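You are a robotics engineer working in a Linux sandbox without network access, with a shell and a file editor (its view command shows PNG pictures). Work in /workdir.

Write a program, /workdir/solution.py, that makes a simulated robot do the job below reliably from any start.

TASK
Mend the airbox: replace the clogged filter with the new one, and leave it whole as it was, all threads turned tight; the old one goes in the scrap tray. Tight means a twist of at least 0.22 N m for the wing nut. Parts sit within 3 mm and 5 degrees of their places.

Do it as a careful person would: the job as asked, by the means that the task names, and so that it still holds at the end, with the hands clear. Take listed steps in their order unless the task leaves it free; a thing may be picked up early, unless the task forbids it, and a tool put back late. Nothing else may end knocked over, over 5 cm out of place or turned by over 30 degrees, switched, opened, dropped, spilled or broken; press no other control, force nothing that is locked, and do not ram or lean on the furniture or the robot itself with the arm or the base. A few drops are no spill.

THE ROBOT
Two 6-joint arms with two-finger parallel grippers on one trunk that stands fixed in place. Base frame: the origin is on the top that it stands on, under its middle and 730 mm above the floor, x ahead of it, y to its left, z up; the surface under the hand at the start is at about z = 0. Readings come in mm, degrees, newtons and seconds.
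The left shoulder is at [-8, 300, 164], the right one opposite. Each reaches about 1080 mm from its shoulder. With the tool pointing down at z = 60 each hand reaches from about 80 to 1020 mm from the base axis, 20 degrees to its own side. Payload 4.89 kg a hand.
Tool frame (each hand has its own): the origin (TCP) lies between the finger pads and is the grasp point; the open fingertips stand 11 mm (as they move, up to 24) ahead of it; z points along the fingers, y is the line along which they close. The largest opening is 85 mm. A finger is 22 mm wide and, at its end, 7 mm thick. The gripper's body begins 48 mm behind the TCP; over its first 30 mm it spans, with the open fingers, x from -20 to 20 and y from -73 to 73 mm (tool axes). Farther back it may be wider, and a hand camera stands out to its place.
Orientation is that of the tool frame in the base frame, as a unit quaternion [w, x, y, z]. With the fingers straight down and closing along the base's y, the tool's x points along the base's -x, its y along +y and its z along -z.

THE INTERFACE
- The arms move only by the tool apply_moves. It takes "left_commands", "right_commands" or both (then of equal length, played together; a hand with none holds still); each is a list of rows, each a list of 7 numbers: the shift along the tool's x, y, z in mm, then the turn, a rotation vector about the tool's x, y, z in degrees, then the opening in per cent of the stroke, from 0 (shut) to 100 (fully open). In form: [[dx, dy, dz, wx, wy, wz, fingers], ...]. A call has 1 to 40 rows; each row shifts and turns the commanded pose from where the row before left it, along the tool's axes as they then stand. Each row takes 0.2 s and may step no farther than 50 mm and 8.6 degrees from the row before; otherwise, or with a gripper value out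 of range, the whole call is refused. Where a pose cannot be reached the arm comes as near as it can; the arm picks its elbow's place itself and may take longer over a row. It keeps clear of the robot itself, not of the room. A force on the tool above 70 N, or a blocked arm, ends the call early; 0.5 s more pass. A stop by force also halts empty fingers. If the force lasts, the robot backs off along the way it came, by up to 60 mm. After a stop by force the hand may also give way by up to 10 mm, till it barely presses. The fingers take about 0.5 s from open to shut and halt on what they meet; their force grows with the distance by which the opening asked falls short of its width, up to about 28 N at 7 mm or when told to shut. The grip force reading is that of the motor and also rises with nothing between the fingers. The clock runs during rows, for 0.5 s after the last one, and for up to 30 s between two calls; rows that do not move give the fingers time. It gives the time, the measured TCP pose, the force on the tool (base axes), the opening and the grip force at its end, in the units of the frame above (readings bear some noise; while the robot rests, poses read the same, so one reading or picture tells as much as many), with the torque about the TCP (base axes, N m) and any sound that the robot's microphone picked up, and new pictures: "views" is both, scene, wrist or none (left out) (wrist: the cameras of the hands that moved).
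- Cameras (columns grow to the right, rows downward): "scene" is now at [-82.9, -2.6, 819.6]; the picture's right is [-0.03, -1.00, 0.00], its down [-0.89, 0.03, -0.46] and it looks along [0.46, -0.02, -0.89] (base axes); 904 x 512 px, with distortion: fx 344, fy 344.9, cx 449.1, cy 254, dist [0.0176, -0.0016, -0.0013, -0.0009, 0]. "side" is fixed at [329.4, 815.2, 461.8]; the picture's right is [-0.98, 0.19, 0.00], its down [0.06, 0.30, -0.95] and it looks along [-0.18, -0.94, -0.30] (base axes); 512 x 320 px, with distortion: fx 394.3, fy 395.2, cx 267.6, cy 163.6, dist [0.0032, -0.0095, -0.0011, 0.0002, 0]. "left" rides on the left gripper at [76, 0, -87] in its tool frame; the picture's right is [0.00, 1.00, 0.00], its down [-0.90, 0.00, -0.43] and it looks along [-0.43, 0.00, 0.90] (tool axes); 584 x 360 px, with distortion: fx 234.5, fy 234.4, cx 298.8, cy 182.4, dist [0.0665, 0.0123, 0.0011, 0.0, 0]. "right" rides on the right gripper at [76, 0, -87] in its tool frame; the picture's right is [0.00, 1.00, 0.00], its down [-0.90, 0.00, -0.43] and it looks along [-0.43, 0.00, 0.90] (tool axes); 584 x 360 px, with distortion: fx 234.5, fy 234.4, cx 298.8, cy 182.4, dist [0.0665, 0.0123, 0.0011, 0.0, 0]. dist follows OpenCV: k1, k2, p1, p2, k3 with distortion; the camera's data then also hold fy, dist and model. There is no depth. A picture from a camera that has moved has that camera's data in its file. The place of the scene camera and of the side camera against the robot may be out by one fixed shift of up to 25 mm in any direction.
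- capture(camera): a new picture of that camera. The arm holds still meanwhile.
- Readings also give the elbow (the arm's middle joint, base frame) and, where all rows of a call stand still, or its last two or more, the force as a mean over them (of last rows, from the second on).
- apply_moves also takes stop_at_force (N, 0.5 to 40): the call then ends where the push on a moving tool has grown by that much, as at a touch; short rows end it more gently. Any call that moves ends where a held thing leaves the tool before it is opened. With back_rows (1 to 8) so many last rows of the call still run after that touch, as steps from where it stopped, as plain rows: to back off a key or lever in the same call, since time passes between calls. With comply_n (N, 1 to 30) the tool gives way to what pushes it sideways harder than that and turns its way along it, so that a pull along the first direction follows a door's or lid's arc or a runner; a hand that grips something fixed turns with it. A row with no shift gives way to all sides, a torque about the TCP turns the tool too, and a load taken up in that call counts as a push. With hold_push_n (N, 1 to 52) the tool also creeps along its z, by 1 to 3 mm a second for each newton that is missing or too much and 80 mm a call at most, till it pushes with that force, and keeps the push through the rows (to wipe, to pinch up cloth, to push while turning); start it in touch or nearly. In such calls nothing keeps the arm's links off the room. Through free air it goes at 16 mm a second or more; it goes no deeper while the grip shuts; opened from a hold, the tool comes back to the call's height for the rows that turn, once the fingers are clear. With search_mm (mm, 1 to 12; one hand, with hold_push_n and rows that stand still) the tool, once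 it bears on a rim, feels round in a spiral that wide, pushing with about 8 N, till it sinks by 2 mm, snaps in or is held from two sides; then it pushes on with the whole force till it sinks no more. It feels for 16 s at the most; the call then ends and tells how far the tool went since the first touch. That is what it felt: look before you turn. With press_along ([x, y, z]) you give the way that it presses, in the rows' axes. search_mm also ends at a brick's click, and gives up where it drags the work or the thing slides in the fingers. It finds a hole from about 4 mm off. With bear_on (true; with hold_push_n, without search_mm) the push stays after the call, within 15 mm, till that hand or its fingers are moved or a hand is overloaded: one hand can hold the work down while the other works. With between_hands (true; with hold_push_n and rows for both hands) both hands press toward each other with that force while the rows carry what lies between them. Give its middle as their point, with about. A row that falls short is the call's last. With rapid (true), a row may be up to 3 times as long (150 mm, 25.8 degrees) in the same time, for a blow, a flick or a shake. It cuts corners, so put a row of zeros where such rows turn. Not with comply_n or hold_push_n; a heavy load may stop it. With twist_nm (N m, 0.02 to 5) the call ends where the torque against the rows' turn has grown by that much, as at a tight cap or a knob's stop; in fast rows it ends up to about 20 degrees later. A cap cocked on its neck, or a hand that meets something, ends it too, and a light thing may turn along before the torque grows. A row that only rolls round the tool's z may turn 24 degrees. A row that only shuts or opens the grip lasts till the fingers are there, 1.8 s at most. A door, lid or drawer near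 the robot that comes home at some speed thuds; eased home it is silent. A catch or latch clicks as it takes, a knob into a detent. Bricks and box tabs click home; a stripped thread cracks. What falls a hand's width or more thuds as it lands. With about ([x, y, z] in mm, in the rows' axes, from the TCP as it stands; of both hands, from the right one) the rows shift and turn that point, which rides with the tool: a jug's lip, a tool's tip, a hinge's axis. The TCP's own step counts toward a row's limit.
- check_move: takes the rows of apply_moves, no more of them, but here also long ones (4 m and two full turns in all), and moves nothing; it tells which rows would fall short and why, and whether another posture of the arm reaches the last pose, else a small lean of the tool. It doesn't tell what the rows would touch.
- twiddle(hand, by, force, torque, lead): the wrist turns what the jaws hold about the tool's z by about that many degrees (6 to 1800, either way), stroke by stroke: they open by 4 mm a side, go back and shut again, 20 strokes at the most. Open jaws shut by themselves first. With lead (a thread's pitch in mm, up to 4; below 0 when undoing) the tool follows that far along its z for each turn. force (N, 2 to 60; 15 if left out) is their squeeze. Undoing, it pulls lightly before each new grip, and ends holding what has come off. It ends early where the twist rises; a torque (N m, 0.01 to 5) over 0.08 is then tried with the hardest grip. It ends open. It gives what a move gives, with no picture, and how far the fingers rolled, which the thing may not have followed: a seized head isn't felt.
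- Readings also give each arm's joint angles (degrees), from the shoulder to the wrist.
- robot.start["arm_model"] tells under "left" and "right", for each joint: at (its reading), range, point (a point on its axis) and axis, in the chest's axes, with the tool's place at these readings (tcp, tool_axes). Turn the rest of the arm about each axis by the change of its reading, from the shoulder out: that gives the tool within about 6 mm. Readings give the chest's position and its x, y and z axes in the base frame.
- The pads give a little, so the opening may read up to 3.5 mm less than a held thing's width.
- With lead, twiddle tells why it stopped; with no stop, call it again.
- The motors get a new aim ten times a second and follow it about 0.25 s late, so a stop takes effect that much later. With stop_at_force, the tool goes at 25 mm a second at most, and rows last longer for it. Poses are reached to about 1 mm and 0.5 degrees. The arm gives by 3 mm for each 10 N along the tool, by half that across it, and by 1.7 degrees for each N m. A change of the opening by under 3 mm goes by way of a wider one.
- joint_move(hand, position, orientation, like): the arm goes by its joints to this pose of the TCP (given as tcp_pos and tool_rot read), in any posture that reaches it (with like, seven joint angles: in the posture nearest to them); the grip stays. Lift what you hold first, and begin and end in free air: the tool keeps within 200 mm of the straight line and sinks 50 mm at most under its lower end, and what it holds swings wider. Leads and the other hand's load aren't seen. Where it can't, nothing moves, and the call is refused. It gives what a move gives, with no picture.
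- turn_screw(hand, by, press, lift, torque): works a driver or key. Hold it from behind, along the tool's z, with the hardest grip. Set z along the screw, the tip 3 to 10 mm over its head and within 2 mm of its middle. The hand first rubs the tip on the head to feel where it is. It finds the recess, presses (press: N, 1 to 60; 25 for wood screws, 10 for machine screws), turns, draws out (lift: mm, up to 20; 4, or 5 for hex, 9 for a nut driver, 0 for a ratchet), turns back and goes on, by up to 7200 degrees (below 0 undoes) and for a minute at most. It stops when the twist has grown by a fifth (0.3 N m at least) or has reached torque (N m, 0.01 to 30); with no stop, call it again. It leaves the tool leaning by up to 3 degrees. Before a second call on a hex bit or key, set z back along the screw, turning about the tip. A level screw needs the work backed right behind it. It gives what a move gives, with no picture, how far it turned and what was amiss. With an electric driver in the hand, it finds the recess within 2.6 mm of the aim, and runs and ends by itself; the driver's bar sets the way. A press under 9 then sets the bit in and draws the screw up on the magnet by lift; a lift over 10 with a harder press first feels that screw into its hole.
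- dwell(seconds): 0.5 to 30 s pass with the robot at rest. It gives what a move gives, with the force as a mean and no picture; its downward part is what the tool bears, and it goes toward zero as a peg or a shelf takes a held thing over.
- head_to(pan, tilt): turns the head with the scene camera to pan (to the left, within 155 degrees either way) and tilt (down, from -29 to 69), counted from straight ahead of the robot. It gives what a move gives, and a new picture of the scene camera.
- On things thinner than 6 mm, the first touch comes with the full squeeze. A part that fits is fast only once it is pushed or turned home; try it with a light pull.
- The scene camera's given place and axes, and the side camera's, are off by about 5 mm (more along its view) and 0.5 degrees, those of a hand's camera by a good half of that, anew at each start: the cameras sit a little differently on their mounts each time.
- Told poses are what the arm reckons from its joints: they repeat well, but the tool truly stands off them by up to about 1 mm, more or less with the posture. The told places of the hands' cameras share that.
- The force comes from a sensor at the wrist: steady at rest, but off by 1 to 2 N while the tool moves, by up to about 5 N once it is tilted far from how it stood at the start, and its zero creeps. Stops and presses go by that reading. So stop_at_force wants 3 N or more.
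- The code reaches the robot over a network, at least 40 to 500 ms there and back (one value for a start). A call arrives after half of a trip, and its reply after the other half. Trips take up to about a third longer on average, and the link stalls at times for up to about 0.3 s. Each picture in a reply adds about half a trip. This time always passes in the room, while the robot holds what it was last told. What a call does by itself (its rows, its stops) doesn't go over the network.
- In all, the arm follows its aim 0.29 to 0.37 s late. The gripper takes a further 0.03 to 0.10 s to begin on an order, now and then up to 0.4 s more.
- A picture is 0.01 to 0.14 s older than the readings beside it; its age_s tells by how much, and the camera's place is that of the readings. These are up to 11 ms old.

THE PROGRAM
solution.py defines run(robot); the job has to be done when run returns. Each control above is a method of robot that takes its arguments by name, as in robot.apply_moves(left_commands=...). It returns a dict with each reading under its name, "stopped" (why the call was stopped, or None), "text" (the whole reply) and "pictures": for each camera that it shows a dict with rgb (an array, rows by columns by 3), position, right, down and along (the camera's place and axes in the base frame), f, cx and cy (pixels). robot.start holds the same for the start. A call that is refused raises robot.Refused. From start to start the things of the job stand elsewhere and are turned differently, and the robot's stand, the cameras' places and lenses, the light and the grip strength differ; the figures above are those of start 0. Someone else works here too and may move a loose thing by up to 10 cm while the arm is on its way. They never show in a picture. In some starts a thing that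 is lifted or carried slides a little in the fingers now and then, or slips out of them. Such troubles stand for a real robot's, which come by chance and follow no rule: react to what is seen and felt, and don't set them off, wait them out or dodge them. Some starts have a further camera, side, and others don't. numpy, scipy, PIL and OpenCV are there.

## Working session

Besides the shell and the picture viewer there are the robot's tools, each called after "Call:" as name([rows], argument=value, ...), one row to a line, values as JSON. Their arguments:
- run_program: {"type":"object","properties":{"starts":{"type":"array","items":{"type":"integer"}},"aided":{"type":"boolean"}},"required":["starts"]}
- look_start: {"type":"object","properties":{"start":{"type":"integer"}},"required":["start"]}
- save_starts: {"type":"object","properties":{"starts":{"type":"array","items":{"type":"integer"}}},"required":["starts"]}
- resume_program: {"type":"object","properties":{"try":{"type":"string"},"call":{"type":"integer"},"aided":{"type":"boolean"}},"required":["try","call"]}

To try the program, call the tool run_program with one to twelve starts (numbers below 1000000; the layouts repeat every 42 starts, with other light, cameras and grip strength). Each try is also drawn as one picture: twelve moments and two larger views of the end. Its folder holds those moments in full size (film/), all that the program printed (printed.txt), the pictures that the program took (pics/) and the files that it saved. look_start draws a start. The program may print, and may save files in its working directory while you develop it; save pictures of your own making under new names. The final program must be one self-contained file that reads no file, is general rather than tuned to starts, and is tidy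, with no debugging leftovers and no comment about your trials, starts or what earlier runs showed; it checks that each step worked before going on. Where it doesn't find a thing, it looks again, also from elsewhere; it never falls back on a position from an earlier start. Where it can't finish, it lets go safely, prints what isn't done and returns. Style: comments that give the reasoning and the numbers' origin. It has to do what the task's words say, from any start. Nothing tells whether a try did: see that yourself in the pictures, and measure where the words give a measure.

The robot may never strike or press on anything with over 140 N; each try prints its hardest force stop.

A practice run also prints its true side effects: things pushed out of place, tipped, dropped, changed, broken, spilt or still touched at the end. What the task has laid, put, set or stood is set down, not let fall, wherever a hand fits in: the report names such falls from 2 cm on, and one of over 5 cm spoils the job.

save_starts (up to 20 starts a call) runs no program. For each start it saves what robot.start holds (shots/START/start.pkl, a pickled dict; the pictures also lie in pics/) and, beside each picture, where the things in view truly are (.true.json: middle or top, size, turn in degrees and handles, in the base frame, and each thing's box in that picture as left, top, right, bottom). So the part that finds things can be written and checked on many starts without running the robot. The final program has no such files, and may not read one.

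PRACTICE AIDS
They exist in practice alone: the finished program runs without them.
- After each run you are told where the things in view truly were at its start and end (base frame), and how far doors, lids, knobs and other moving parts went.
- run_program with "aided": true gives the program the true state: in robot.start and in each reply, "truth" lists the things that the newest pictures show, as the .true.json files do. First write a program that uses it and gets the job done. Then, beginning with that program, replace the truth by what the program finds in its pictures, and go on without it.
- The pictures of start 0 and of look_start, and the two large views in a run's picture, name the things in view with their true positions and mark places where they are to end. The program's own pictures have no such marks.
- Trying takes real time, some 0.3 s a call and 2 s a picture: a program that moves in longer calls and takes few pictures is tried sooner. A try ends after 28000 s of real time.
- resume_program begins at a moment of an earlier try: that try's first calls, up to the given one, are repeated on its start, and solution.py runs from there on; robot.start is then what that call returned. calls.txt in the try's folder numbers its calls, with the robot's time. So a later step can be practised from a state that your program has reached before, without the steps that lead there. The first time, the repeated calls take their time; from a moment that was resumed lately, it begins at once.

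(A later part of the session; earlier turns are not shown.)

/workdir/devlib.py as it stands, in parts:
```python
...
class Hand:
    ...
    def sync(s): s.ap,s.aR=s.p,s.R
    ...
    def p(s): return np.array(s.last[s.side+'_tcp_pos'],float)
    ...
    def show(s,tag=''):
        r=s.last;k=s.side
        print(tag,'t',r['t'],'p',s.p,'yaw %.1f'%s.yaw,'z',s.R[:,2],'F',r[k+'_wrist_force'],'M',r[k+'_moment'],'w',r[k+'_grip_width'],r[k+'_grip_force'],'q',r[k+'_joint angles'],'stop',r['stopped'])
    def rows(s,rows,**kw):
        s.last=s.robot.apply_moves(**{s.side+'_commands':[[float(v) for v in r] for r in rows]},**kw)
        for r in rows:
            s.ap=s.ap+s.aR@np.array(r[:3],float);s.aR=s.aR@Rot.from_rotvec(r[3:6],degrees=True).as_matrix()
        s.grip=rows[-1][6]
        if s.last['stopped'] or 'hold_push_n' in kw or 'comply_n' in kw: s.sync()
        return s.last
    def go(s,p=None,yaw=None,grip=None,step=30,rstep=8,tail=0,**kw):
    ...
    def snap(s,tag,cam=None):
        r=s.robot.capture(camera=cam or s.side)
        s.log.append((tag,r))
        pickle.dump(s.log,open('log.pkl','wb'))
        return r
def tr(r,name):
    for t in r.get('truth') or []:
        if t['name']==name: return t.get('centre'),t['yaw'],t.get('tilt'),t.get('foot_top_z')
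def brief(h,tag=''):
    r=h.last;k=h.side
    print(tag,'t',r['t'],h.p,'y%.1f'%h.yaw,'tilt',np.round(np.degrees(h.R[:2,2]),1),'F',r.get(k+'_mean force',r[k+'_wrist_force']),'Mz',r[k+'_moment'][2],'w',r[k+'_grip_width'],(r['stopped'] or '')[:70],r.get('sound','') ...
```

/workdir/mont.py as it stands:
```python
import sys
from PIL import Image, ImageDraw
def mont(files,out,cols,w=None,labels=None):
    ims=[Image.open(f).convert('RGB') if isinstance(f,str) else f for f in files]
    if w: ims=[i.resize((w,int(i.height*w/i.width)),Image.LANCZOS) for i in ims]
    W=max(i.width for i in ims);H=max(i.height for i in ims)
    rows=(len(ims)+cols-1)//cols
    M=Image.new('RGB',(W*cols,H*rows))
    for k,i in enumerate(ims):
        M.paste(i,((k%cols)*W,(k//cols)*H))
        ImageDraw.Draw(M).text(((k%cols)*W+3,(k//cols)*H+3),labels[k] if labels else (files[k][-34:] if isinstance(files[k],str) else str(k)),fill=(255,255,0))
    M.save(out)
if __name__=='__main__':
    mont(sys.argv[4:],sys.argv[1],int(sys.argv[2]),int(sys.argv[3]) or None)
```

Call:
resume_program(try="009_start2", call=113, aided=true)

```text
start 2: the program ran to its end; ended at 244 s after 27 calls; force stops 0; side effects: filter new is still touched; picture: runs/010_start2/film.png
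truly, at the start (base frame, mm): new filter middle [277.0, -133.0, 33.0], turned 151.0 degrees; airbox cover middle [130.0, -100.0, 121.0], turned -90.0 degrees; wing nut middle [130.0, -100.0, 174.0], turned -90.0 degrees; scrap tray top [140.0, 230.0, 4.0], turned -90.0 degrees; leaflet middle [468.0, -135.0, 133.0], turned -84.0 degrees
truly, at the end (base frame, mm): new filter middle [129.0, -101.0, 137.0], turned 152.0 degrees; airbox cover middle [150.0, 89.0, 43.0], turned -90.0 degrees; wing nut middle [221.0, 20.0, 10.0], turned 180.0 degrees; clogged filter middle [151.0, 210.0, 37.0], turned -90.0 degrees; scrap tray top [140.0, 230.0, 4.0], turned -90.0 degrees; leaflet middle [468.0, -135.0, 133.0], turned -84.0 degrees; scrap tray middle [140.0, 230.0, 15.0], turned -90.0 degrees
--0 0 t 196.7 [130.4 -99.9 244.3] y-179.9 tilt [-0.   0.1] F [0.1, -0.6, -0.6] Mz 0.0 w 55.1  
  touch t 201.9 [130.3 -99.7 143.2] y-179.9 tilt [-0.   0.1] F [0.3, -0.1, 0.7] Mz 0.0 w 55.1 stopped in row 22 (left hand): the force on the tool changed by as muc 
   ([131.0, -100.0, 111.0], 151.0, 0, [78.0, 144.0])
--1 0 t 205.2 [130.9 -99.4 245.3] y-179.9 tilt [-0.   0.1] F [0.0, -0.3, -0.7] Mz 0.0 w 55.1  
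  touch t 209.3 [130.5 -99.8 170.1] y-179.9 tilt [0.1 0.1] F [-0.3, -0.2, -0.6] Mz -0.01 w 55.1 stopped in row 17 (left hand): the force on the tool changed by as muc 
   ([131.0, -100.0, 137.0], 151.0, 0, [104.0, 170.0])
--2 0 t 212.2 [132.3 -99.8 244.4] y-179.9 tilt [-0.   0.1] F [0.0, -0.3, -0.8] Mz 0.0 w 55.1  
  touch t 216.3 [ 132.  -100.3  170.8] y-179.9 tilt [ 0.  -0.3] F [-0.5, -0.7, 0.5] Mz 0.01 w 55.1 stopped in row 17 (left hand): the force on the tool changed by as muc 
   ([132.0, -101.0, 138.0], 151.0, 0, [105.0, 172.0])
--3.5 0 t 219.2 [133.8 -99.3 244.7] y-179.9 tilt [-0.   0.2] F [-0.2, -0.8, -1.0] Mz 0.0 w 55.1  
  touch t 223.2 [ 133.4 -100.   171.1] y-179.9 tilt [-0.   0.2] F [0.1, -0.3, -0.7] Mz 0.01 w 55.1 stopped in row 17 (left hand): the force on the tool changed by as muc 
   ([132.0, -100.0, 139.0], 152.0, 3, [104.0, 174.0])
--0 2 t 226.1 [130.1 -97.3 245.4] y-179.9 tilt [-0.   0.2] F [0.2, -0.7, -1.0] Mz 0.01 w 55.1  
  touch t 230.2 [130.  -97.5 170.7] y-179.9 tilt [ 0.  -0.3] F [-0.2, -0.9, -0.5] Mz 0.0 w 55.1 stopped in row 17 (left hand): the force on the tool changed by as muc 
   ([129.0, -98.0, 139.0], 152.0, 3, [103.0, 174.0])
--0 -3.5 t 233.1 [ 130.3 -103.6  244.4] y-179.9 tilt [-0.   0.3] F [0.0, 0.0, -0.7] Mz 0.01 w 55.1  
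  touch t 237.2 [ 129.8 -103.3  171.1] y-179.9 tilt [-0.   0.3] F [0.2, 0.3, 0.6] Mz 0.01 w 55.1 stopped in row 17 (left hand): the force on the tool changed by as muc 
   ([129.0, -104.0, 139.0], 152.0, 3, [104.0, 174.0])
  touch t 244.2 [ 130.3 -100.4  169.2] y-179.9 tilt [ 0.  -0.2] F [0.3, 0.2, -1.0] Mz -0.01 w 55.1 stopped in row 17 (left hand): the force on the tool changed by as muc
```

```bash
cd /workdir; cat > e6.py <<'E'
def run(robot):
    robot.start=robot.dwell(seconds=.5);h=Hand(robot,'left');h.grip=0
    for dx,dy in [(1.5,0),(0,2),(-2,-1),(-1,1.5),(3,0)]:
        h.go([130+dx,-100+dy,175],step=10);brief(h,f'--{dx} {dy}')
        h.go([130+dx,-100+dy,165],step=.5,stop_at_force=3);brief(h,'  touch');print('  ',tr(h.snap('t'),'new filter'))
        h.rows([[0]*7]*10,hold_push_n=4,search_mm=4);brief(h,'  search');print({k:v for k,v in h.last.items() if not k.startswith(('left_','right_','chest','text','truth','pict'))});print('  ',tr(h.snap('t'),'new filter'))
        h.go([*h.p[:2],178],step=10)
E
cat devlib.py e6.py > solution.py
```

```text
(no output)
```

Call:
resume_program(try="009_start2", call=113, aided=true)

```text
start 2: the program ran to its end; ended at 288 s after 31 calls; force stops 0; side effects: filter new is still touched; picture: runs/011_start2/film.png
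truly, at the start (base frame, mm): new filter middle [277.0, -133.0, 33.0], turned 151.0 degrees; airbox cover middle [130.0, -100.0, 121.0], turned -90.0 degrees; wing nut middle [130.0, -100.0, 174.0], turned -90.0 degrees; scrap tray top [140.0, 230.0, 4.0], turned -90.0 degrees; leaflet middle [468.0, -135.0, 133.0], turned -84.0 degrees
truly, at the end (base frame, mm): new filter middle [130.0, -100.0, 146.0], turned 154.0 degrees; airbox cover middle [150.0, 89.0, 43.0], turned -90.0 degrees; wing nut middle [221.0, 20.0, 10.0], turned 180.0 degrees; clogged filter middle [151.0, 210.0, 37.0], turned -90.0 degrees; scrap tray top [140.0, 230.0, 4.0], turned -90.0 degrees; leaflet middle [468.0, -135.0, 133.0], turned -84.0 degrees; scrap tray middle [140.0, 230.0, 15.0], turned -90.0 degrees
 153.0, 0, [104.0, 170.0])
  search t 251.0 [128.8 -98.6 143.4] y179.5 tilt [0.  0.1] F [0.67, 0.33, 1.36] Mz -0.02 w 54.7 stopped in row 10 (left hand): it sank and bears again, or is held fro 
{'stopped': 'stopped in row 10 (left hand): it sank and bears again, or is held from two sides; the commanded pose is now the measured one', 't': 251.0, "left joints allow a turn about the tool's z of": [240.0, -100.0], 'the left tool went since the first touch': [0.4, 1.3, 0.0], 'stopped in row 10 (left hand)': 'it sank and bears again, or is held from two sides; the commanded pose is now the measured one'}
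   ([129.0, -99.0, 111.0], 153.0, 0, [78.0, 144.0])
---1 1.5 t 253.9 [128.7 -98.9 175.4] y179.5 tilt [-0.  -0.3] F [-0.3, 0.0, -0.5] Mz -0.01 w 54.7  
  touch t 258.7 [128.7 -98.9 165. ] y179.5 tilt [-0.  -0.3] F [0.1, -0.3, -0.6] Mz 0.01 w 54.7  
   ([129.0, -99.0, 133.0], 153.0, 0, [99.0, 166.0])
  search t 269.9 [ 129.4 -100.6  143.4] y179.7 tilt [0.2 0.2] F [0.38, -1.3, 1.86] Mz 0.0 w 54.7 stopped in row 10 (left hand): it sank and bears again, or is held fro 
{'stopped': 'stopped in row 10 (left hand): it sank and bears again, or is held from two sides; the commanded pose is now the measured one', 't': 269.9, "left joints allow a turn about the tool's z of": [240.0, -100.0], 'the left tool went since the first touch': [0.8, -1.8, -0.2], 'stopped in row 10 (left hand)': 'it sank and bears again, or is held from two sides; the commanded pose is now the measured one'}
   ([130.0, -101.0, 111.0], 153.0, 0, [78.0, 144.0])
--3 0 t 272.8 [ 132.8 -100.4  174.4] y179.5 tilt [-0.2  0.1] F [0.2, -0.3, -0.5] Mz 0.0 w 54.7  
  touch t 275.3 [ 132.7 -100.6  171.5] y179.5 tilt [-0.2  0. ] F [-0.4, -0.4, 0.7] Mz 0.0 w 54.7 stopped in row 9 (left hand): the force on the tool changed by as much 
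   ([133.0, -101.0, 139.0], 153.0, 0, [106.0, 172.0])
  search t 286.0 [129.6 -99.5 143.2] y179.5 tilt [0.1 0.1] F [-0.59, -0.57, 1.76] Mz 0.03 w 54.7 stopped in row 10 (left hand): it sank and bears again, or is held fro 
{'stopped': 'stopped in row 10 (left hand): it sank and bears again, or is held from two sides; the commanded pose is now the measured one', 't': 286.0, "left joints allow a turn about the tool's z of": [240.0, -100.0], 'the left tool went since the first touch': [-3.1, 1.0, -28.1], 'stopped in row 10 (left hand)': 'it sank and bears again, or is held from two sides; the commanded pose is now the measured one'}
   ([130.0, -100.0, 111.0], 154.0, 0, [78.0, 144.0])
```

```bash
cd /workdir; grep -v "^{" runs/011_start2/printed.txt | cut -c1-130 | head -16; grep -o "first touch.*\]" runs/011_start2/printed.txt; tail -8 runs/011_start2/calls.txt
```

```text
--1.5 0 t 197.9 [131.4 -99.1 174.6] y-179.9 tilt [-0.   0.1] F [0.0, 0.0, -0.9] Mz 0.0 w 55.1  
  touch t 200.8 [131.1 -99.5 170.2] y-179.9 tilt [-0.   0.1] F [-0.5, -0.2, 0.2] Mz 0.02 w 55.1 stopped in row 11 (left hand): the
   ([132.0, -100.0, 138.0], 151.0, 0, [105.0, 171.0])
  search t 207.6 [129.8 -99.3 143.5] y-179.9 tilt [-0.   0.2] F [-0.57, -0.22, 0.79] Mz 0.01 w 55.1 stopped in row 10 (left hand):
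   ([130.0, -100.0, 111.0], 151.0, 0, [78.0, 144.0])
--0 2 t 210.4 [129.7 -98.3 174.9] y-179.9 tilt [-0.   0.1] F [0.4, -0.6, -0.4] Mz 0.01 w 55.1  
  touch t 215.2 [129.5 -98.6 164.9] y-179.9 tilt [-0.   0.1] F [-0.2, -0.6, -0.3] Mz 0.01 w 55.1  
   ([130.0, -99.0, 133.0], 151.0, 0, [100.0, 166.0])
  search t 235.7 [ 128.4 -100.2  143.4] y179.5 tilt [ 0.1 -0. ] F [0.26, -0.72, 2.19] Mz -0.01 w 54.7  
   ([129.0, -101.0, 111.0], 153.0, 0, [78.0, 144.0])
---2 -1 t 238.6 [ 128.4 -100.5  173.2] y179.5 tilt [0.  0.1] F [-0.4, -0.1, -0.8] Mz 0.0 w 54.7  
  touch t 241.6 [ 128.7 -100.5  169.2] y179.5 tilt [0.  0.1] F [0.4, -0.1, -0.8] Mz 0.0 w 54.7 stopped in row 11 (left hand): the 
   ([129.0, -101.0, 137.0], 153.0, 0, [104.0, 170.0])
  search t 251.0 [128.8 -98.6 143.4] y179.5 tilt [0.  0.1] F [0.67, 0.33, 1.36] Mz -0.02 w 54.7 stopped in row 10 (left hand): it 
   ([129.0, -99.0, 111.0], 153.0, 0, [78.0, 144.0])
---1 1.5 t 253.9 [128.7 -98.9 175.4] y179.5 tilt [-0.  -0.3] F [-0.3, 0.0, -0.5] Mz -0.01 w 54.7  
first touch': [-1.4, 0.3, -26.8]
first touch': [-1.4, -1.5, -0.1]
first touch': [0.4, 1.3, 0.0]
first touch': [0.8, -1.8, -0.2]
first touch': [-3.1, 1.0, -28.1]
137 270.1 s capture
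138 271.8 s apply_moves
139 272.8 s apply_moves
140 275.3 s apply_moves
141 275.5 s capture
142 286.0 s apply_moves
143 286.2 s capture
144 287.9 s apply_moves
```

```bash
cd /workdir
cat > e7.py <<'E'
def extra(h): print('    ',{k:v for k,v in h.last.items() if not k.startswith(('left_','right_','chest','text','truth','pict','stopped','left joints'))})
def run(robot):
    robot.start=robot.dwell(seconds=.5);h=Hand(robot,'left');h.grip=0
    h.go(grip=90,tail=2);h.go([130,-100,230]);print(tr(h.snap('t'),'new filter'))
    h.go([150,89,230],yaw=180,grip=75);h.go([150,89,96.5]);h.go(grip=0,tail=4);brief(h,'shut')
    h.go([150,89,280]);h.go([130,-100,280]);h.go([130,-100,215],step=10)
    for dx,dy in [(2,0),(0,2.5),(-3,-1),(0,0)]:
        h.go([130+dx,-100+dy,205],step=10);brief(h,f'--{dx} {dy}')
        h.go([130+dx,-100+dy,186],step=.5,stop_at_force=3);brief(h,'  touch');print('  ',tr(h.snap('t'),'airbox cover'))
        if h.last['stopped']:
            h.rows([[0]*7]*10,hold_push_n=4,search_mm=4);brief(h,'  search');extra(h)
        else:
            h.go([130+dx,-100+dy,168],step=.5,stop_at_force=3);brief(h,'  touch2')
        print('  ',tr(h.snap('t'),'airbox cover'))
        if dx or dy: h.go([*h.p[:2],205],step=10)
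    h.go(grip=75,tail=2);h.go([130,-100,230]);print(tr(h.snap('t'),'airbox cover'))
    h.go([221,20,230],grip=40);h.go([221,20,27],yaw=180);h.go(grip=0,tail=4);brief(h,'shut')
    h.go([221,20,230]);h.go([130,-100,230],yaw=270);h.go([130,-100,203],step=10);print(tr(h.snap('t'),'wing nut'));h.show()
E
cat devlib.py e7.py > solution.py
```

```text
(no output)
```

Call:
resume_program(try="011_start2", call=142, aided=true)

```text
start 2: the program ran to its end; ended at 380 s after 43 calls; force stops 0; side effects: cleaner nut is still touched; picture: runs/012_start2/film.png
truly, at the start (base frame, mm): new filter middle [277.0, -133.0, 33.0], turned 151.0 degrees; airbox cover middle [130.0, -100.0, 121.0], turned -90.0 degrees; wing nut middle [130.0, -100.0, 174.0], turned -90.0 degrees; scrap tray top [140.0, 230.0, 4.0], turned -90.0 degrees; leaflet middle [468.0, -135.0, 133.0], turned -84.0 degrees
truly, at the end (base frame, mm): new filter middle [130.0, -100.0, 111.0], turned 154.0 degrees; airbox cover middle [129.0, -100.0, 121.0], turned -90.0 degrees; wing nut middle [130.0, -101.0, 185.0], turned -90.0 degrees; clogged filter middle [151.0, 210.0, 37.0], turned -90.0 degrees; scrap tray top [140.0, 230.0, 4.0], turned -90.0 degrees; leaflet middle [468.0, -135.0, 133.0], turned -84.0 degrees; scrap tray middle [140.0, 230.0, 15.0], turned -90.0 degrees
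 [0.2, -0.2, -0.6] Mz 0.01 w 37.1  
  touch t 312.7 [131.  -99.8 187.2] y-180.0 tilt [-0.2  0.1] F [0.0, -0.2, 0.1] Mz 0.01 w 37.1 stopped in row 38 (left hand): the force on the tool changed by as muc 
   ([132.0, -100.0, 134.0], -90.0, 0, [91.0, 177.0])
  search t 317.5 [ 130.3 -100.1  173.9] y-179.9 tilt [-0.1  0.3] F [-1.22, -0.21, 1.25] Mz 0.01 w 37.1 stopped in row 10 (left hand): it sank and bears again, or is held fro 
     {'t': 317.5, 'the left tool went since the first touch': [-0.6, -0.2, -12.9]}
   ([131.0, -100.0, 121.0], -90.0, 0, [78.0, 164.0])
--0 2.5 t 320.4 [130.1 -98.  205.1] y-179.9 tilt [-0.1 -0.2] F [-0.1, -0.2, -1.1] Mz 0.0 w 37.1  
  touch t 329.1 [129.9 -97.9 187.1] y180.0 tilt [-0.1 -0.2] F [-0.2, -1.3, -0.2] Mz 0.01 w 37.1 stopped in row 38 (left hand): the force on the tool changed by as muc 
   ([130.0, -99.0, 134.0], -90.0, 0, [91.0, 177.0])
  search t 333.8 [129.5 -98.8 173.9] y-179.9 tilt [-0.1  0.3] F [-0.2, -1.32, 0.8] Mz -0.01 w 37.1 stopped in row 10 (left hand): it sank and bears again, or is held fro 
     {'t': 333.8, 'the left tool went since the first touch': [-0.2, -0.6, -12.6]}
   ([130.0, -99.0, 121.0], -90.0, 0, [78.0, 164.0])
---3 -1 t 336.7 [ 127.7 -101.1  204.6] y180.0 tilt [-0.1 -0.1] F [0.1, 0.1, -0.7] Mz 0.0 w 37.1  
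  touch t 345.1 [ 127.9 -100.9  187.4] y-179.9 tilt [ 0.  -0.1] F [1.5, 0.2, 1.2] Mz 0.01 w 37.1  
   ([128.0, -101.0, 134.0], -90.0, 0, [91.0, 178.0])
  touch2 t 346.8 [ 127.9 -100.8  187.4] y-179.9 tilt [-0.1 -0.1] F [0.9, -0.2, 0.5] Mz 0.01 w 37.1 stopped in row 3 (left hand): the force on the tool changed by as much 
   ([128.0, -101.0, 134.0], -90.0, 0, [91.0, 178.0])
--0 0 t 349.2 [ 129.  -100.7  205.3] y-179.9 tilt [-0.1 -0.2] F [0.3, -0.2, -1.1] Mz 0.0 w 37.1  
  touch t 357.6 [128.7 -99.8 186.1] y-179.9 tilt [-0.1 -0.2] F [0.1, -0.2, -0.8] Mz 0.01 w 37.1  
   ([129.0, -100.0, 133.0], -90.0, 0, [90.0, 177.0])
  touch2 t 363.9 [129.  -99.9 174. ] y-179.9 tilt [-0.1 -0.1] F [-0.1, -0.4, 0.8] Mz 0.01 w 37.1 stopped in row 26 (left hand): the force on the tool changed by as muc 
   ([129.0, -100.0, 121.0], -90.0, 0, [78.0, 164.0])
([129.0, -100.0, 121.0], -90.0, 0, [78.0, 164.0])
shut t 373.2 [221.8  20.   27.7] y180.0 tilt [0.2 0.2] F [-0.24, -0.07, -0.27] Mz 0.0 w 11.9  
([130.0, -101.0, 185.0], -90.0, 2, [175.0, 195.0])
 t 380.0 p [ 130.1 -100.2  203.2] yaw -90.2 z [ 0.  0. -1.] F [0.2, 0.1, 0.0] M [-0.02, 0.03, 0.01] w 11.9 44.3 q [67.6, 5.7, 0.0, 105.5, 111.2, 90.2, 157.4] stop None
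```

```bash
cd /workdir; R=$(ls -d runs/* | tail -1); cut -c1-170 $R/printed.txt; tail -2 $R/calls.txt
```

```text
([130.0, -100.0, 111.0], 154.0, 0, [78.0, 144.0])
shut t 296.4 [149.7  89.2  96. ] y-179.9 tilt [-0.2  0.2] F [-0.3, -0.29, 0.44] Mz 0.01 w 37.1  
--2 0 t 304.2 [131.6 -99.7 204.2] y-179.9 tilt [-0.1  0.1] F [0.2, -0.2, -0.6] Mz 0.01 w 37.1  
  touch t 312.7 [131.  -99.8 187.2] y-180.0 tilt [-0.2  0.1] F [0.0, -0.2, 0.1] Mz 0.01 w 37.1 stopped in row 38 (left hand): the force on the tool changed by as muc 
   ([132.0, -100.0, 134.0], -90.0, 0, [91.0, 177.0])
  search t 317.5 [ 130.3 -100.1  173.9] y-179.9 tilt [-0.1  0.3] F [-1.22, -0.21, 1.25] Mz 0.01 w 37.1 stopped in row 10 (left hand): it sank and bears again, or is held 
     {'t': 317.5, 'the left tool went since the first touch': [-0.6, -0.2, -12.9]}
   ([131.0, -100.0, 121.0], -90.0, 0, [78.0, 164.0])
--0 2.5 t 320.4 [130.1 -98.  205.1] y-179.9 tilt [-0.1 -0.2] F [-0.1, -0.2, -1.1] Mz 0.0 w 37.1  
  touch t 329.1 [129.9 -97.9 187.1] y180.0 tilt [-0.1 -0.2] F [-0.2, -1.3, -0.2] Mz 0.01 w 37.1 stopped in row 38 (left hand): the force on the tool changed by as muc 
   ([130.0, -99.0, 134.0], -90.0, 0, [91.0, 177.0])
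  search t 333.8 [129.5 -98.8 173.9] y-179.9 tilt [-0.1  0.3] F [-0.2, -1.32, 0.8] Mz -0.01 w 37.1 stopped in row 10 (left hand): it sank and bears again, or is held fro 
     {'t': 333.8, 'the left tool went since the first touch': [-0.2, -0.6, -12.6]}
   ([130.0, -99.0, 121.0], -90.0, 0, [78.0, 164.0])
---3 -1 t 336.7 [ 127.7 -101.1  204.6] y180.0 tilt [-0.1 -0.1] F [0.1, 0.1, -0.7] Mz 0.0 w 37.1  
  touch t 345.1 [ 127.9 -100.9  187.4] y-179.9 tilt [ 0.  -0.1] F [1.5, 0.2, 1.2] Mz 0.01 w 37.1  
   ([128.0, -101.0, 134.0], -90.0, 0, [91.0, 178.0])
  touch2 t 346.8 [ 127.9 -100.8  187.4] y-179.9 tilt [-0.1 -0.1] F [0.9, -0.2, 0.5] Mz 0.01 w 37.1 stopped in row 3 (left hand): the force on the tool changed by as much 
   ([128.0, -101.0, 134.0], -90.0, 0, [91.0, 178.0])
--0 0 t 349.2 [ 129.  -100.7  205.3] y-179.9 tilt [-0.1 -0.2] F [0.3, -0.2, -1.1] Mz 0.0 w 37.1  
  touch t 357.6 [128.7 -99.8 186.1] y-179.9 tilt [-0.1 -0.2] F [0.1, -0.2, -0.8] Mz 0.01 w 37.1  
   ([129.0, -100.0, 133.0], -90.0, 0, [90.0, 177.0])
  touch2 t 363.9 [129.  -99.9 174. ] y-179.9 tilt [-0.1 -0.1] F [-0.1, -0.4, 0.8] Mz 0.01 w 37.1 stopped in row 26 (left hand): the force on the tool changed by as muc 
   ([129.0, -100.0, 121.0], -90.0, 0, [78.0, 164.0])
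([129.0, -100.0, 121.0], -90.0, 0, [78.0, 164.0])
shut t 373.2 [221.8  20.   27.7] y180.0 tilt [0.2 0.2] F [-0.24, -0.07, -0.27] Mz 0.0 w 11.9  
([130.0, -101.0, 185.0], -90.0, 2, [175.0, 195.0])
 t 380.0 p [ 130.1 -100.2  203.2] yaw -90.2 z [ 0.  0. -1.] F [0.2, 0.1, 0.0] M [-0.02, 0.03, 0.01] w 11.9 44.3 q [67.6, 5.7, 0.0, 105.5, 111.2, 90.2, 157.4] stop None
184 380.0 s apply_moves
185 380.2 s capture
```

```bash
cd /workdir; cat > e8.py <<'E'
def extra(h): print('    ',{k:v for k,v in h.last.items() if not k.startswith(('left_','right_','chest','text','truth','pict','stopped','left joints','t'))})
def run(robot):
    robot.start=robot.dwell(seconds=.5);h=Hand(robot,'left');h.grip=0
    for dx,dy in [(0,0),(0,1),(0,2),(1,1),(2,1),(-1,1),(-2,1),(0,3),(0,4),(0,0.7)]:
        h.go([130+dx,-100+dy,200],step=10)
        h.go([130+dx,-100+dy,190],step=.4,stop_at_force=3);brief(h,f'{dx} {dy} touch');extra(h);print('  ',tr(h.snap('t'),'wing nut'))
        h.go([*h.ap[:2],200],step=10)
E
cat devlib.py e8.py > solution.py
```

```text
(no output)
```

Call:
resume_program(try="012_start2", call=184, aided=true)

```text
start 2: the program ran to its end; ended at 423 s after 41 calls; force stops 0; side effects: cleaner nut is still touched; picture: runs/013_start2/film.png
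truly, at the start (base frame, mm): new filter middle [277.0, -133.0, 33.0], turned 151.0 degrees; airbox cover middle [130.0, -100.0, 121.0], turned -90.0 degrees; wing nut middle [130.0, -100.0, 174.0], turned -90.0 degrees; scrap tray top [140.0, 230.0, 4.0], turned -90.0 degrees; leaflet middle [468.0, -135.0, 133.0], turned -84.0 degrees
truly, at the end (base frame, mm): new filter middle [130.0, -100.0, 111.0], turned 154.0 degrees; airbox cover middle [129.0, -100.0, 121.0], turned -90.0 degrees; wing nut middle [130.0, -100.0, 179.0], turned -90.0 degrees; clogged filter middle [151.0, 210.0, 37.0], turned -90.0 degrees; scrap tray top [140.0, 230.0, 4.0], turned -90.0 degrees; leaflet middle [468.0, -135.0, 133.0], turned -84.0 degrees; scrap tray middle [140.0, 230.0, 15.0], turned -90.0 degrees
0 0 touch t 384.6 [130.  -99.7 196.9] y-90.2 tilt [0.2 0.1] F [-0.6, 1.3, 0.4] Mz 0.01 w 11.5 stopped in row 9 (left hand): the force on the tool changed by as much 
     {}
   ([130.0, -100.0, 178.0], -90.0, 0, [169.0, 188.0])
0 1 touch t 388.4 [129.9 -99.1 199.1] y-90.2 tilt [-0.2  0.1] F [0.2, -0.5, 0.0] Mz 0.01 w 11.5 stopped in row 4 (left hand): the force on the tool changed by as much 
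     {}
   ([130.0, -100.0, 180.0], -90.0, 1, [170.0, 190.0])
0 2 touch t 392.8 [129.9 -98.3 198.4] y-90.2 tilt [-0.2  0.1] F [0.3, -0.1, 0.3] Mz 0.0 w 11.5 stopped in row 7 (left hand): the force on the tool changed by as much 
     {}
   ([130.0, -100.0, 179.0], -90.0, 2, [169.0, 189.0])
1 1 touch t 396.4 [130.3 -99.3 199.2] y-90.2 tilt [ 0.2 -0.4] F [-0.2, 0.1, 0.0] Mz 0.01 w 11.2 stopped in row 3 (left hand): the force on the tool changed by as much 
     {}
   ([130.0, -100.0, 179.0], -91.0, 3, [168.0, 189.0])
2 1 touch t 400.3 [130.6 -99.5 199.4] y-90.2 tilt [-0.3  0. ] F [-3.2, -0.9, 0.5] Mz 0.0 w 11.2 stopped in row 5 (left hand): the force on the tool changed by as much 
     {}
   ([130.0, -100.0, 179.0], -91.0, 3, [168.0, 189.0])
-1 1 touch t 404.4 [130.4 -99.  199.1] y-90.3 tilt [-0.  -0.2] F [-0.3, -0.6, 0.5] Mz 0.0 w 11.2 stopped in row 6 (left hand): the force on the tool changed by as much 
     {}
   ([130.0, -100.0, 179.0], -91.0, 3, [168.0, 189.0])
-2 1 touch t 409.1 [129.6 -99.2 199.1] y-90.3 tilt [0.5 0.3] F [0.5, -0.9, 0.2] Mz 0.0 w 11.2 stopped in row 9 (left hand): the force on the tool changed by as much 
     {}
   ([130.0, -100.0, 178.0], -90.0, 1, [169.0, 188.0])
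0 3 touch t 413.9 [129.6 -98.6 199.3] y-90.3 tilt [ 0.2 -0.6] F [1.1, -5.7, -0.5] Mz -0.01 w 11.2 stopped in row 9 (left hand): the force on the tool changed by as much 
     {}
   ([130.0, -100.0, 179.0], -90.0, 0, [169.0, 188.0])
0 4 touch t 417.4 [129.1 -93.9 202. ] y-90.2 tilt [-0.5  0.8] F [0.6, -0.4, 1.1] Mz 0.01 w 3.2 stopped in row 3 (left hand): the force on the tool changed by as much 
     {}
   ([129.0, -95.0, 179.0], -90.0, 1, [169.0, 189.0])
0 0.7 touch t 421.4 [130.2 -97.6 201.6] y-90.2 tilt [0.  0.5] F [-0.7, 3.4, 1.3] Mz 0.0 w 3.2 stopped in row 5 (left hand): the force on the tool changed by as much 
     {}
   ([130.0, -100.0, 178.0], -90.0, 1, [169.0, 188.0])
```

```bash
cd /workdir; cat > e8.py <<'E'
def extra(h): print('    ',{k:v for k,v in h.last.items() if not k.startswith(('left_','right_','chest','text','truth','pict','stopped','left joints','t'))})
def run(robot):
    robot.start=robot.dwell(seconds=.5);h=Hand(robot,'left');h.grip=0
    h.go([130,-100,200],step=10)
    h.go([130,-100,190],step=.4,stop_at_force=3);brief(h,f'touch');print('  ',tr(h.snap('t'),'wing nut'))
    for k in range(9):
        h.rows([[0,0,.5/8,0,0,22.5,0]]*0+[[0,0,0,0,0,22.5,0]]*8+[[0]*7]*3,twist_nm=.15);brief(h,f'{k} turned')
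        if h.last['stopped']: break
        h.rows([[0,0,.5,0,0,0,55]]+[[0]*6+[55]]*2+[[0,0,0,0,0,-22.5,55]]*8+[[0]*7]*4)
        print('  ',tr(h.snap('t'),'wing nut'))
    for k in range(24):
        h.rows([[0,0,0,0,0,5,0]]*(4 if abs(h.last['left_moment'][2])<.05 else 1)+[[0]*7]*3);brief(h,f'{k} fine')
        if abs(h.last['left_moment'][2])>.5: break
    print('  ',tr(h.snap('t'),'wing nut'))
E
cat devlib.py e8.py > solution.py
```

```text
(no output)
```

Call:
resume_program(try="012_start2", call=184, aided=true)

```text
start 2: the program ran to its end; ended at 490 s after 50 calls; force stops 0; side effects: cleaner nut is still touched; picture: runs/014_start2/film.png
truly, at the start (base frame, mm): new filter middle [277.0, -133.0, 33.0], turned 151.0 degrees; airbox cover middle [130.0, -100.0, 121.0], turned -90.0 degrees; wing nut middle [130.0, -100.0, 174.0], turned -90.0 degrees; scrap tray top [140.0, 230.0, 4.0], turned -90.0 degrees; leaflet middle [468.0, -135.0, 133.0], turned -84.0 degrees
truly, at the end (base frame, mm): airbox cover middle [129.0, -100.0, 121.0], turned -90.0 degrees; wing nut middle [130.0, -100.0, 173.0], turned -37.0 degrees; clogged filter middle [151.0, 210.0, 37.0], turned -90.0 degrees; scrap tray top [140.0, 230.0, 4.0], turned -90.0 degrees; leaflet middle [468.0, -135.0, 133.0], turned -84.0 degrees; scrap tray middle [140.0, 230.0, 15.0], turned -90.0 degrees
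0.25, -0.13] Mz 0.0 w 11.5  
   ([130.0, -100.0, 176.0], 89.0, 0, [166.0, 185.0])
5 turned t 428.6 [129.9 -99.  194.1] y89.8 tilt [0.  0.2] F [-0.3, 3.76, 0.51] Mz 0.04 w 11.5  
   ([130.0, -100.0, 175.0], -90.0, 0, [166.0, 185.0])
6 turned t 437.1 [130.  -99.4 194.1] y89.8 tilt [0.2 0.4] F [-0.13, 3.71, 0.64] Mz 0.04 w 11.5  
   ([130.0, -100.0, 175.0], 90.0, 0, [165.0, 184.0])
7 turned t 445.2 [130.  -99.4 193.5] y89.5 tilt [0.2 0.3] F [0.06, 3.95, 0.38] Mz 0.04 w 11.5  
   ([130.0, -100.0, 174.0], -91.0, 0, [165.0, 184.0])
8 turned t 453.7 [129.9 -99.1 193.4] y90.2 tilt [-0.   0.2] F [0.61, 3.43, 1.28] Mz 0.03 w 11.5  
   ([130.0, -100.0, 174.0], 90.0, 0, [164.0, 183.0])
0 fine t 461.0 [ 129.9 -100.1  192.5] y-110.0 tilt [-0.3 -0. ] F [-0.02, 0.02, 0.14] Mz 0.0 w 11.5  
1 fine t 463.2 [ 129.8 -100.   192.4] y-129.9 tilt [-0.3  0. ] F [-0.09, -0.08, 0.19] Mz 0.0 w 11.5  
2 fine t 465.4 [129.7 -99.9 192.4] y-150.1 tilt [-0.1  0.1] F [0.09, 0.26, 0.26] Mz 0.0 w 11.5  
3 fine t 467.6 [129.6 -99.8 192.5] y-170.1 tilt [-0.1  0.1] F [-0.01, -0.06, 0.63] Mz 0.05 w 11.5  
4 fine t 469.2 [129.6 -99.7 192.5] y-175.0 tilt [-0.1  0.2] F [-0.08, -0.12, 0.31] Mz 0.07 w 11.9  
5 fine t 470.8 [129.6 -99.7 192.6] y-179.9 tilt [-0.1  0.2] F [0.03, -0.12, 0.22] Mz 0.08 w 11.9  
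6 fine t 472.4 [129.6 -99.6 192.7] y175.1 tilt [-0.2  0.2] F [-0.08, 0.08, 0.01] Mz 0.14 w 11.9  
7 fine t 473.9 [129.6 -99.6 192.9] y170.2 tilt [-0.2  0.2] F [0.19, -0.02, 0.42] Mz 0.12 w 11.9  
8 fine t 475.5 [129.5 -99.6 193.2] y165.3 tilt [-0.2  0.3] F [0.33, -0.07, 1.17] Mz 0.12 w 11.9  
9 fine t 477.1 [129.5 -99.6 193.4] y160.1 tilt [-0.1  0.2] F [-0.2, 0.58, 3.42] Mz 0.09 w 12.2  
10 fine t 478.7 [129.6 -99.6 193.7] y155.0 tilt [-0.1  0.2] F [0.04, 0.15, 2.91] Mz 0.14 w 12.2  
11 fine t 480.3 [129.6 -99.6 193.7] y150.3 tilt [0.1 0.2] F [-0.28, 0.2, 2.65] Mz 0.18 w 11.9  
12 fine t 481.9 [129.8 -99.8 193.8] y145.3 tilt [0.1 0.2] F [-0.22, -0.11, 2.92] Mz 0.24 w 11.9  
13 fine t 483.5 [129.9 -99.8 193.8] y140.5 tilt [0.1 0.2] F [-0.37, 0.01, 2.79] Mz 0.28 w 11.9  
14 fine t 485.1 [129.9 -99.8 193.8] y135.3 tilt [0.1 0.3] F [-0.5, 0.02, 3.28] Mz 0.37 w 11.9  
15 fine t 486.7 [129.9 -99.8 193.8] y130.6 tilt [0.1 0.3] F [-0.7, 0.05, 3.3] Mz 0.43 w 12.2  
16 fine t 488.2 [129.9 -99.7 193.8] y125.7 tilt [0.2 0.3] F [-0.65, 0.27, 3.43] Mz 0.5 w 12.2  
17 fine t 489.8 [129.9 -99.7 193.8] y121.0 tilt [0.2 0.3] F [-0.67, 0.41, 3.33] Mz 0.53 w 12.2  
   ([130.0, -100.0, 173.0], -37.0, 0, [164.0, 183.0])
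```

```bash
cd /workdir; R=$(ls -d runs/* | tail -1); cut -c1-130 $R/printed.txt | head -22; tail -2 $R/calls.txt
```

```text
touch t 384.6 [130.  -99.7 196.9] y-90.2 tilt [0.2 0.1] F [-0.6, 1.3, 0.4] Mz 0.01 w 11.5 stopped in row 9 (left hand): the force 
   ([130.0, -100.0, 178.0], -90.0, 0, [169.0, 188.0])
0 turned t 387.9 [130.1 -99.7 196.5] y90.0 tilt [-0.1 -0.1] F [0.21, -0.38, -2.08] Mz 0.01 w 11.5  
   ([130.0, -100.0, 178.0], 90.0, 0, [168.0, 187.0])
1 turned t 395.9 [130.  -99.3 196.3] y89.6 tilt [0.1 0.4] F [0.06, 3.45, 0.57] Mz 0.04 w 11.5  
   ([130.0, -100.0, 177.0], -90.0, 0, [168.0, 187.0])
2 turned t 404.0 [130.2 -99.5 195.9] y89.8 tilt [-0.2  0.2] F [0.23, 3.45, 0.57] Mz 0.03 w 11.5  
   ([130.0, -100.0, 177.0], 89.0, 0, [167.0, 186.0])
3 turned t 412.3 [130.2 -99.8 195.4] y89.8 tilt [0. 0.] F [-0.09, 0.16, -0.14] Mz 0.0 w 11.5  
   ([130.0, -100.0, 176.0], -91.0, 0, [167.0, 186.0])
4 turned t 420.4 [130.  -99.7 194.9] y89.8 tilt [ 0.1 -0.1] F [-0.07, 0.25, -0.13] Mz 0.0 w 11.5  
   ([130.0, -100.0, 176.0], 89.0, 0, [166.0, 185.0])
5 turned t 428.6 [129.9 -99.  194.1] y89.8 tilt [0.  0.2] F [-0.3, 3.76, 0.51] Mz 0.04 w 11.5  
   ([130.0, -100.0, 175.0], -90.0, 0, [166.0, 185.0])
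6 turned t 437.1 [130.  -99.4 194.1] y89.8 tilt [0.2 0.4] F [-0.13, 3.71, 0.64] Mz 0.04 w 11.5  
   ([130.0, -100.0, 175.0], 90.0, 0, [165.0, 184.0])
7 turned t 445.2 [130.  -99.4 193.5] y89.5 tilt [0.2 0.3] F [0.06, 3.95, 0.38] Mz 0.04 w 11.5  
   ([130.0, -100.0, 174.0], -91.0, 0, [165.0, 184.0])
8 turned t 453.7 [129.9 -99.1 193.4] y90.2 tilt [-0.   0.2] F [0.61, 3.43, 1.28] Mz 0.03 w 11.5  
   ([130.0, -100.0, 174.0], 90.0, 0, [164.0, 183.0])
0 fine t 461.0 [ 129.9 -100.1  192.5] y-110.0 tilt [-0.3 -0. ] F [-0.02, 0.02, 0.14] Mz 0.0 w 11.5  
1 fine t 463.2 [ 129.8 -100.   192.4] y-129.9 tilt [-0.3  0. ] F [-0.09, -0.08, 0.19] Mz 0.0 w 11.5  
233 489.8 s apply_moves
234 490.0 s capture
```

```bash
cd /workdir
cat > ortho.py <<'E'
import pickle,numpy as np,cv2,sys
from PIL import Image,ImageDraw
from mont import mont
def proj(p,X):
    d=X-p['position'];z=d@p['along'];x=d@p['right']/z;y=d@p['down']/z
    k1,k2,p1,p2,k3=p['dist'];r2=x*x+y*y;g=1+k1*r2+k2*r2**2+k3*r2**3
    u=p['cx']+p['f']*(x*g+2*p1*x*y+p2*(r2+2*x*x));v=p['cy']+p['fy']*(y*g+p1*(r2+2*y*y)+2*p2*x*y)
    bad=(z<1)|(r2>4)
    return np.where(bad,-9,u),np.where(bad,-9,v)
def ortho(p,z=0):
    xs=np.arange(800,-500,-3.);ys=np.arange(950,-950,-3.)
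    X=np.stack(np.broadcast_arrays(xs[:,None],ys[None,:],z),-1)
    u,v=proj(p,X)
    im=Image.fromarray(cv2.remap(p['rgb'],u.astype('f4'),v.astype('f4'),cv2.INTER_LINEAR));d=ImageDraw.Draw(im)
    for x in range(-400,801,200): d.line([(0,(800-x)/3),(8,(800-x)/3)],fill='yellow');d.text((9,(800-x)/3-5),str(x),fill='yellow')
    for x in range(-400,801,200):
        for y in range(-800,801,200): d.ellipse([(950-y)/3-1,(800-x)/3-1,(950-y)/3+1,(800-x)/3+1],fill='yellow')
    for y in range(-800,801,200): d.text(((950-y)/3-8,420),str(y),fill='yellow')
    return im
if __name__=='__main__':
    S=[2,12,3,23,17,37]
    mont([ortho(pickle.load(open(f'shots/{s}/start.pkl','rb'))['pictures']['scene']) for s in S],'v/a.png',3,None,[str(s) for s in S])
E
python3 ortho.py
```

```text
(no output)
```

View /workdir/v/a.png

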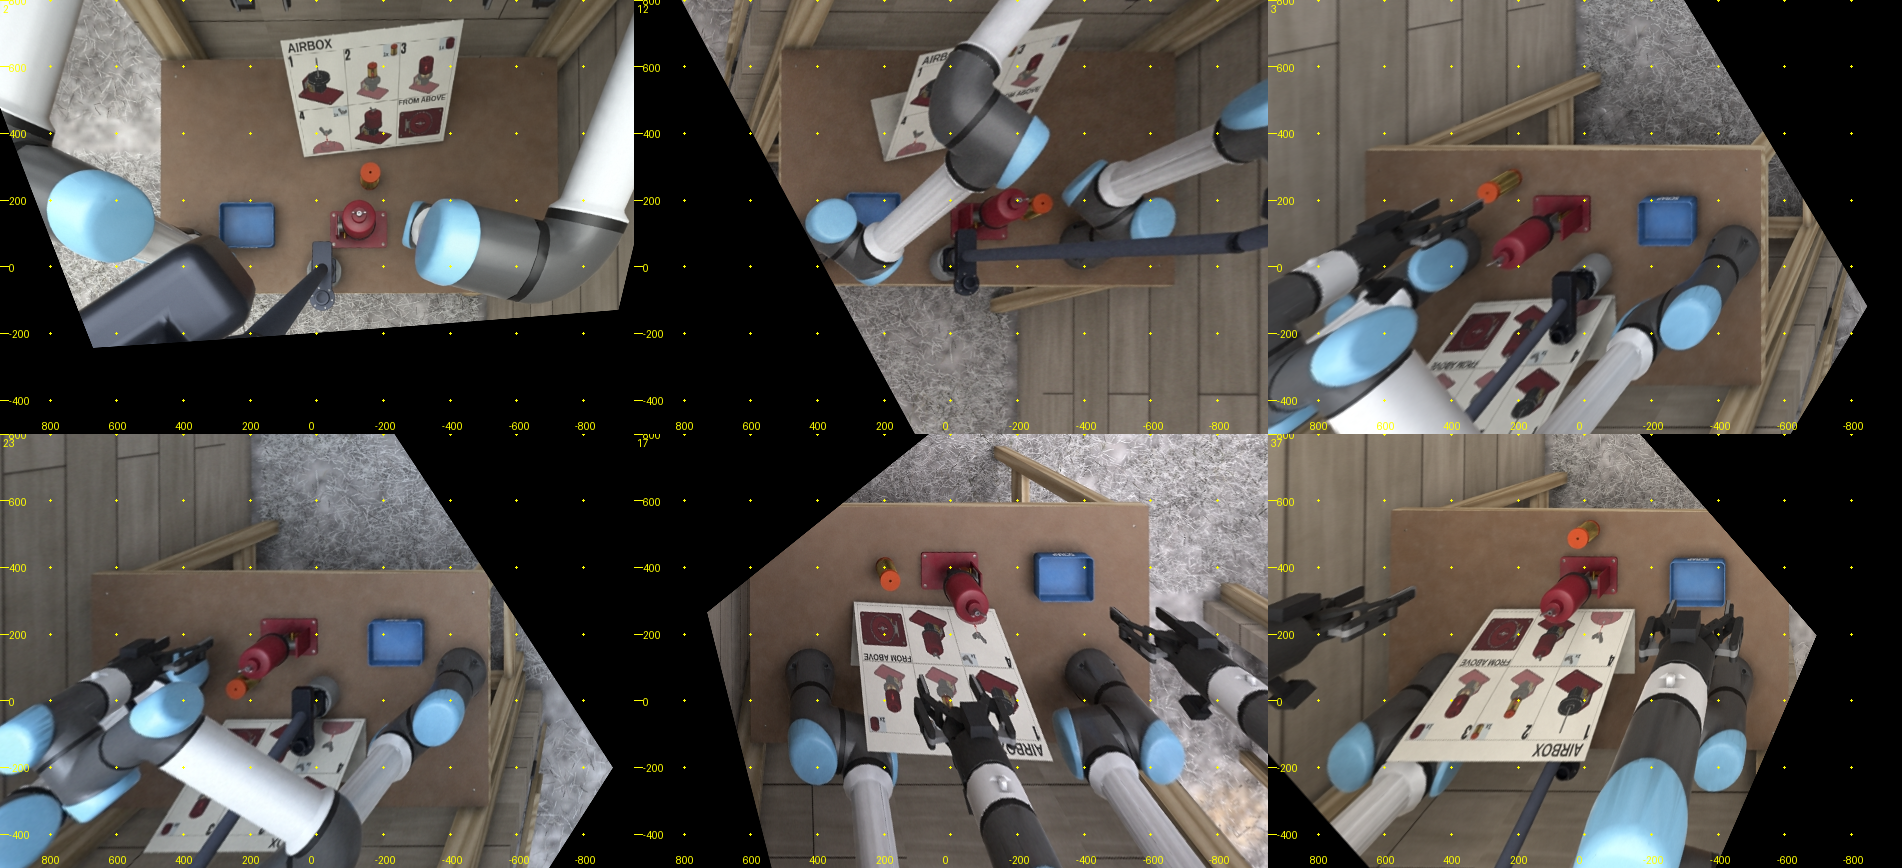

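```bash
cd /workdir; cat > e9.py <<'E'
def run(robot):
    h=Hand(robot,'left')
    h.go([520,150,450],grip=0)
    for s in (1,):
        h.rows([[0,0,0,0,-7.5,0,0]]*10);h.show('tilt')
    d=h.aR.T@np.array([1,0,0.])
    for k in range(3):
        h.rows([[*(d*4),0,0,0,0]]*40,stop_at_force=4);h.show('x')
        if h.last['stopped']: break
    h.snap('wall')
    g=Hand(robot,'right');g.last=h.last;g.sync()
    g.go([400,-600,450],yaw=90,grip=0)
    g.rows([[0,0,0,0,-7.5,0,0]]*10);g.show('tilt')
    d=g.aR.T@np.array([0,-1,0.])
    for k in range(3):
        g.rows([[*(d*4),0,0,0,0]]*40,stop_at_force=4);g.show('y')
        if g.last['stopped']: break
    g.log=h.log;g.snap('wall');g.snap('s','scene')
E
cat devlib.py e9.py > solution.py
```

```text
(no output)
```

Call:
run_program(starts=[12], aided=true)

```text
start 12: the program ran to its end; ended at 32 s after 10 calls; force stops 0; side effects: none; picture: runs/015_start12/film.png
truly, at the start (base frame, mm): new filter middle [162.0, -245.0, 33.0], turned 46.0 degrees; airbox cover middle [130.0, -100.0, 121.0], turned -90.0 degrees; wing nut middle [130.0, -100.0, 174.0], turned -90.0 degrees; scrap tray top [140.0, 230.0, 4.0], turned -90.0 degrees; leaflet middle [450.0, 4.0, 133.0], turned -77.0 degrees
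truly, at the end (base frame, mm): new filter middle [162.0, -245.0, 33.0], turned 46.0 degrees; airbox cover middle [130.0, -100.0, 121.0], turned -90.0 degrees; wing nut middle [130.0, -100.0, 174.0], turned -90.0 degrees
tilt t 5.2 p [520.2 149.5 449.5] yaw -179.9 z [ 0.97  0.   -0.26] F [1.5, -3.4, 5.7] M [0.18, 0.84, 0.46] w 0.0 23.3 q [27.8, -7.5, 0.0, 123.1, 188.7, 117.0, 7.8] stop None
x t 14.1 p [681.5 150.  448.2] yaw -179.9 z [ 0.97  0.   -0.26] F [1.5, -3.1, 5.5] M [0.15, 0.82, 0.42] w 0.0 22.6 q [18.5, 9.8, 0.0, 105.6, 189.7, 108.0, 4.9] stop None
x t 17.4 p [724.  150.  447.9] yaw -179.9 z [ 0.97  0.   -0.26] F [0.0, -2.7, 5.8] M [0.15, 0.82, 0.39] w 0.0 22.7 q [16.9, 14.5, 0.0, 99.9, 188.8, 106.5, 4.5] stop stopped in row 13 (left hand): the force on the tool changed by as much as was asked; the commanded pose now lies on the row's line, as far along as the tool got
tilt t 23.9 p [ 399.5 -600.2  450.6] yaw 90.1 z [ 0.   -0.97 -0.26] F [0.7, -2.8, 0.2] M [0.15, 0.05, -0.08] w 0.0 24.6 q [-14.0, -17.9, 0.0, 126.1, 150.7, 159.4, 45.7] stop None
y t 31.3 p [ 399.5 -724.2  448.9] yaw 90.3 z [ 0.   -0.97 -0.26] F [1.1, -1.0, -0.5] M [0.02, 0.07, -0.1] w 0.0 24.6 q [-34.4, -11.0, 0.0, 125.1, 178.8, 142.8, 20.5] stop stopped in row 33 (right hand): the force on the tool changed by as much as was asked; the commanded pose now lies on the row's line, as far along as the tool got
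```

```bash
cd /workdir
cat > e8.py <<'E'
def run(robot):
    robot.start=robot.dwell(seconds=.5);h=Hand(robot,'left');h.grip=0
    for dx,dy in [(3,0),(0,3.5),(-2.5,0),(0,-2),(2,0),(0,2.4),(-1.5,0),(0,1.8),(1,0),(0,0)]:
        h.go([130+dx,-100+dy,201],step=10)
        h.go([130+dx,-100+dy,190],step=.3,stop_at_force=3);brief(h,f'{dx} {dy} touch');print('  ',tr(h.snap('t'),'wing nut'))
        h.rows([[0,0,-2,0,0,0,0]]+[[0]*7]*3);brief(h,'  pull')
        if h.last['left_mean force'][2]<-3: break
        h.go([*h.ap[:2],201],step=10)
E
cat devlib.py e8.py > solution.py
```

```text
(no output)
```

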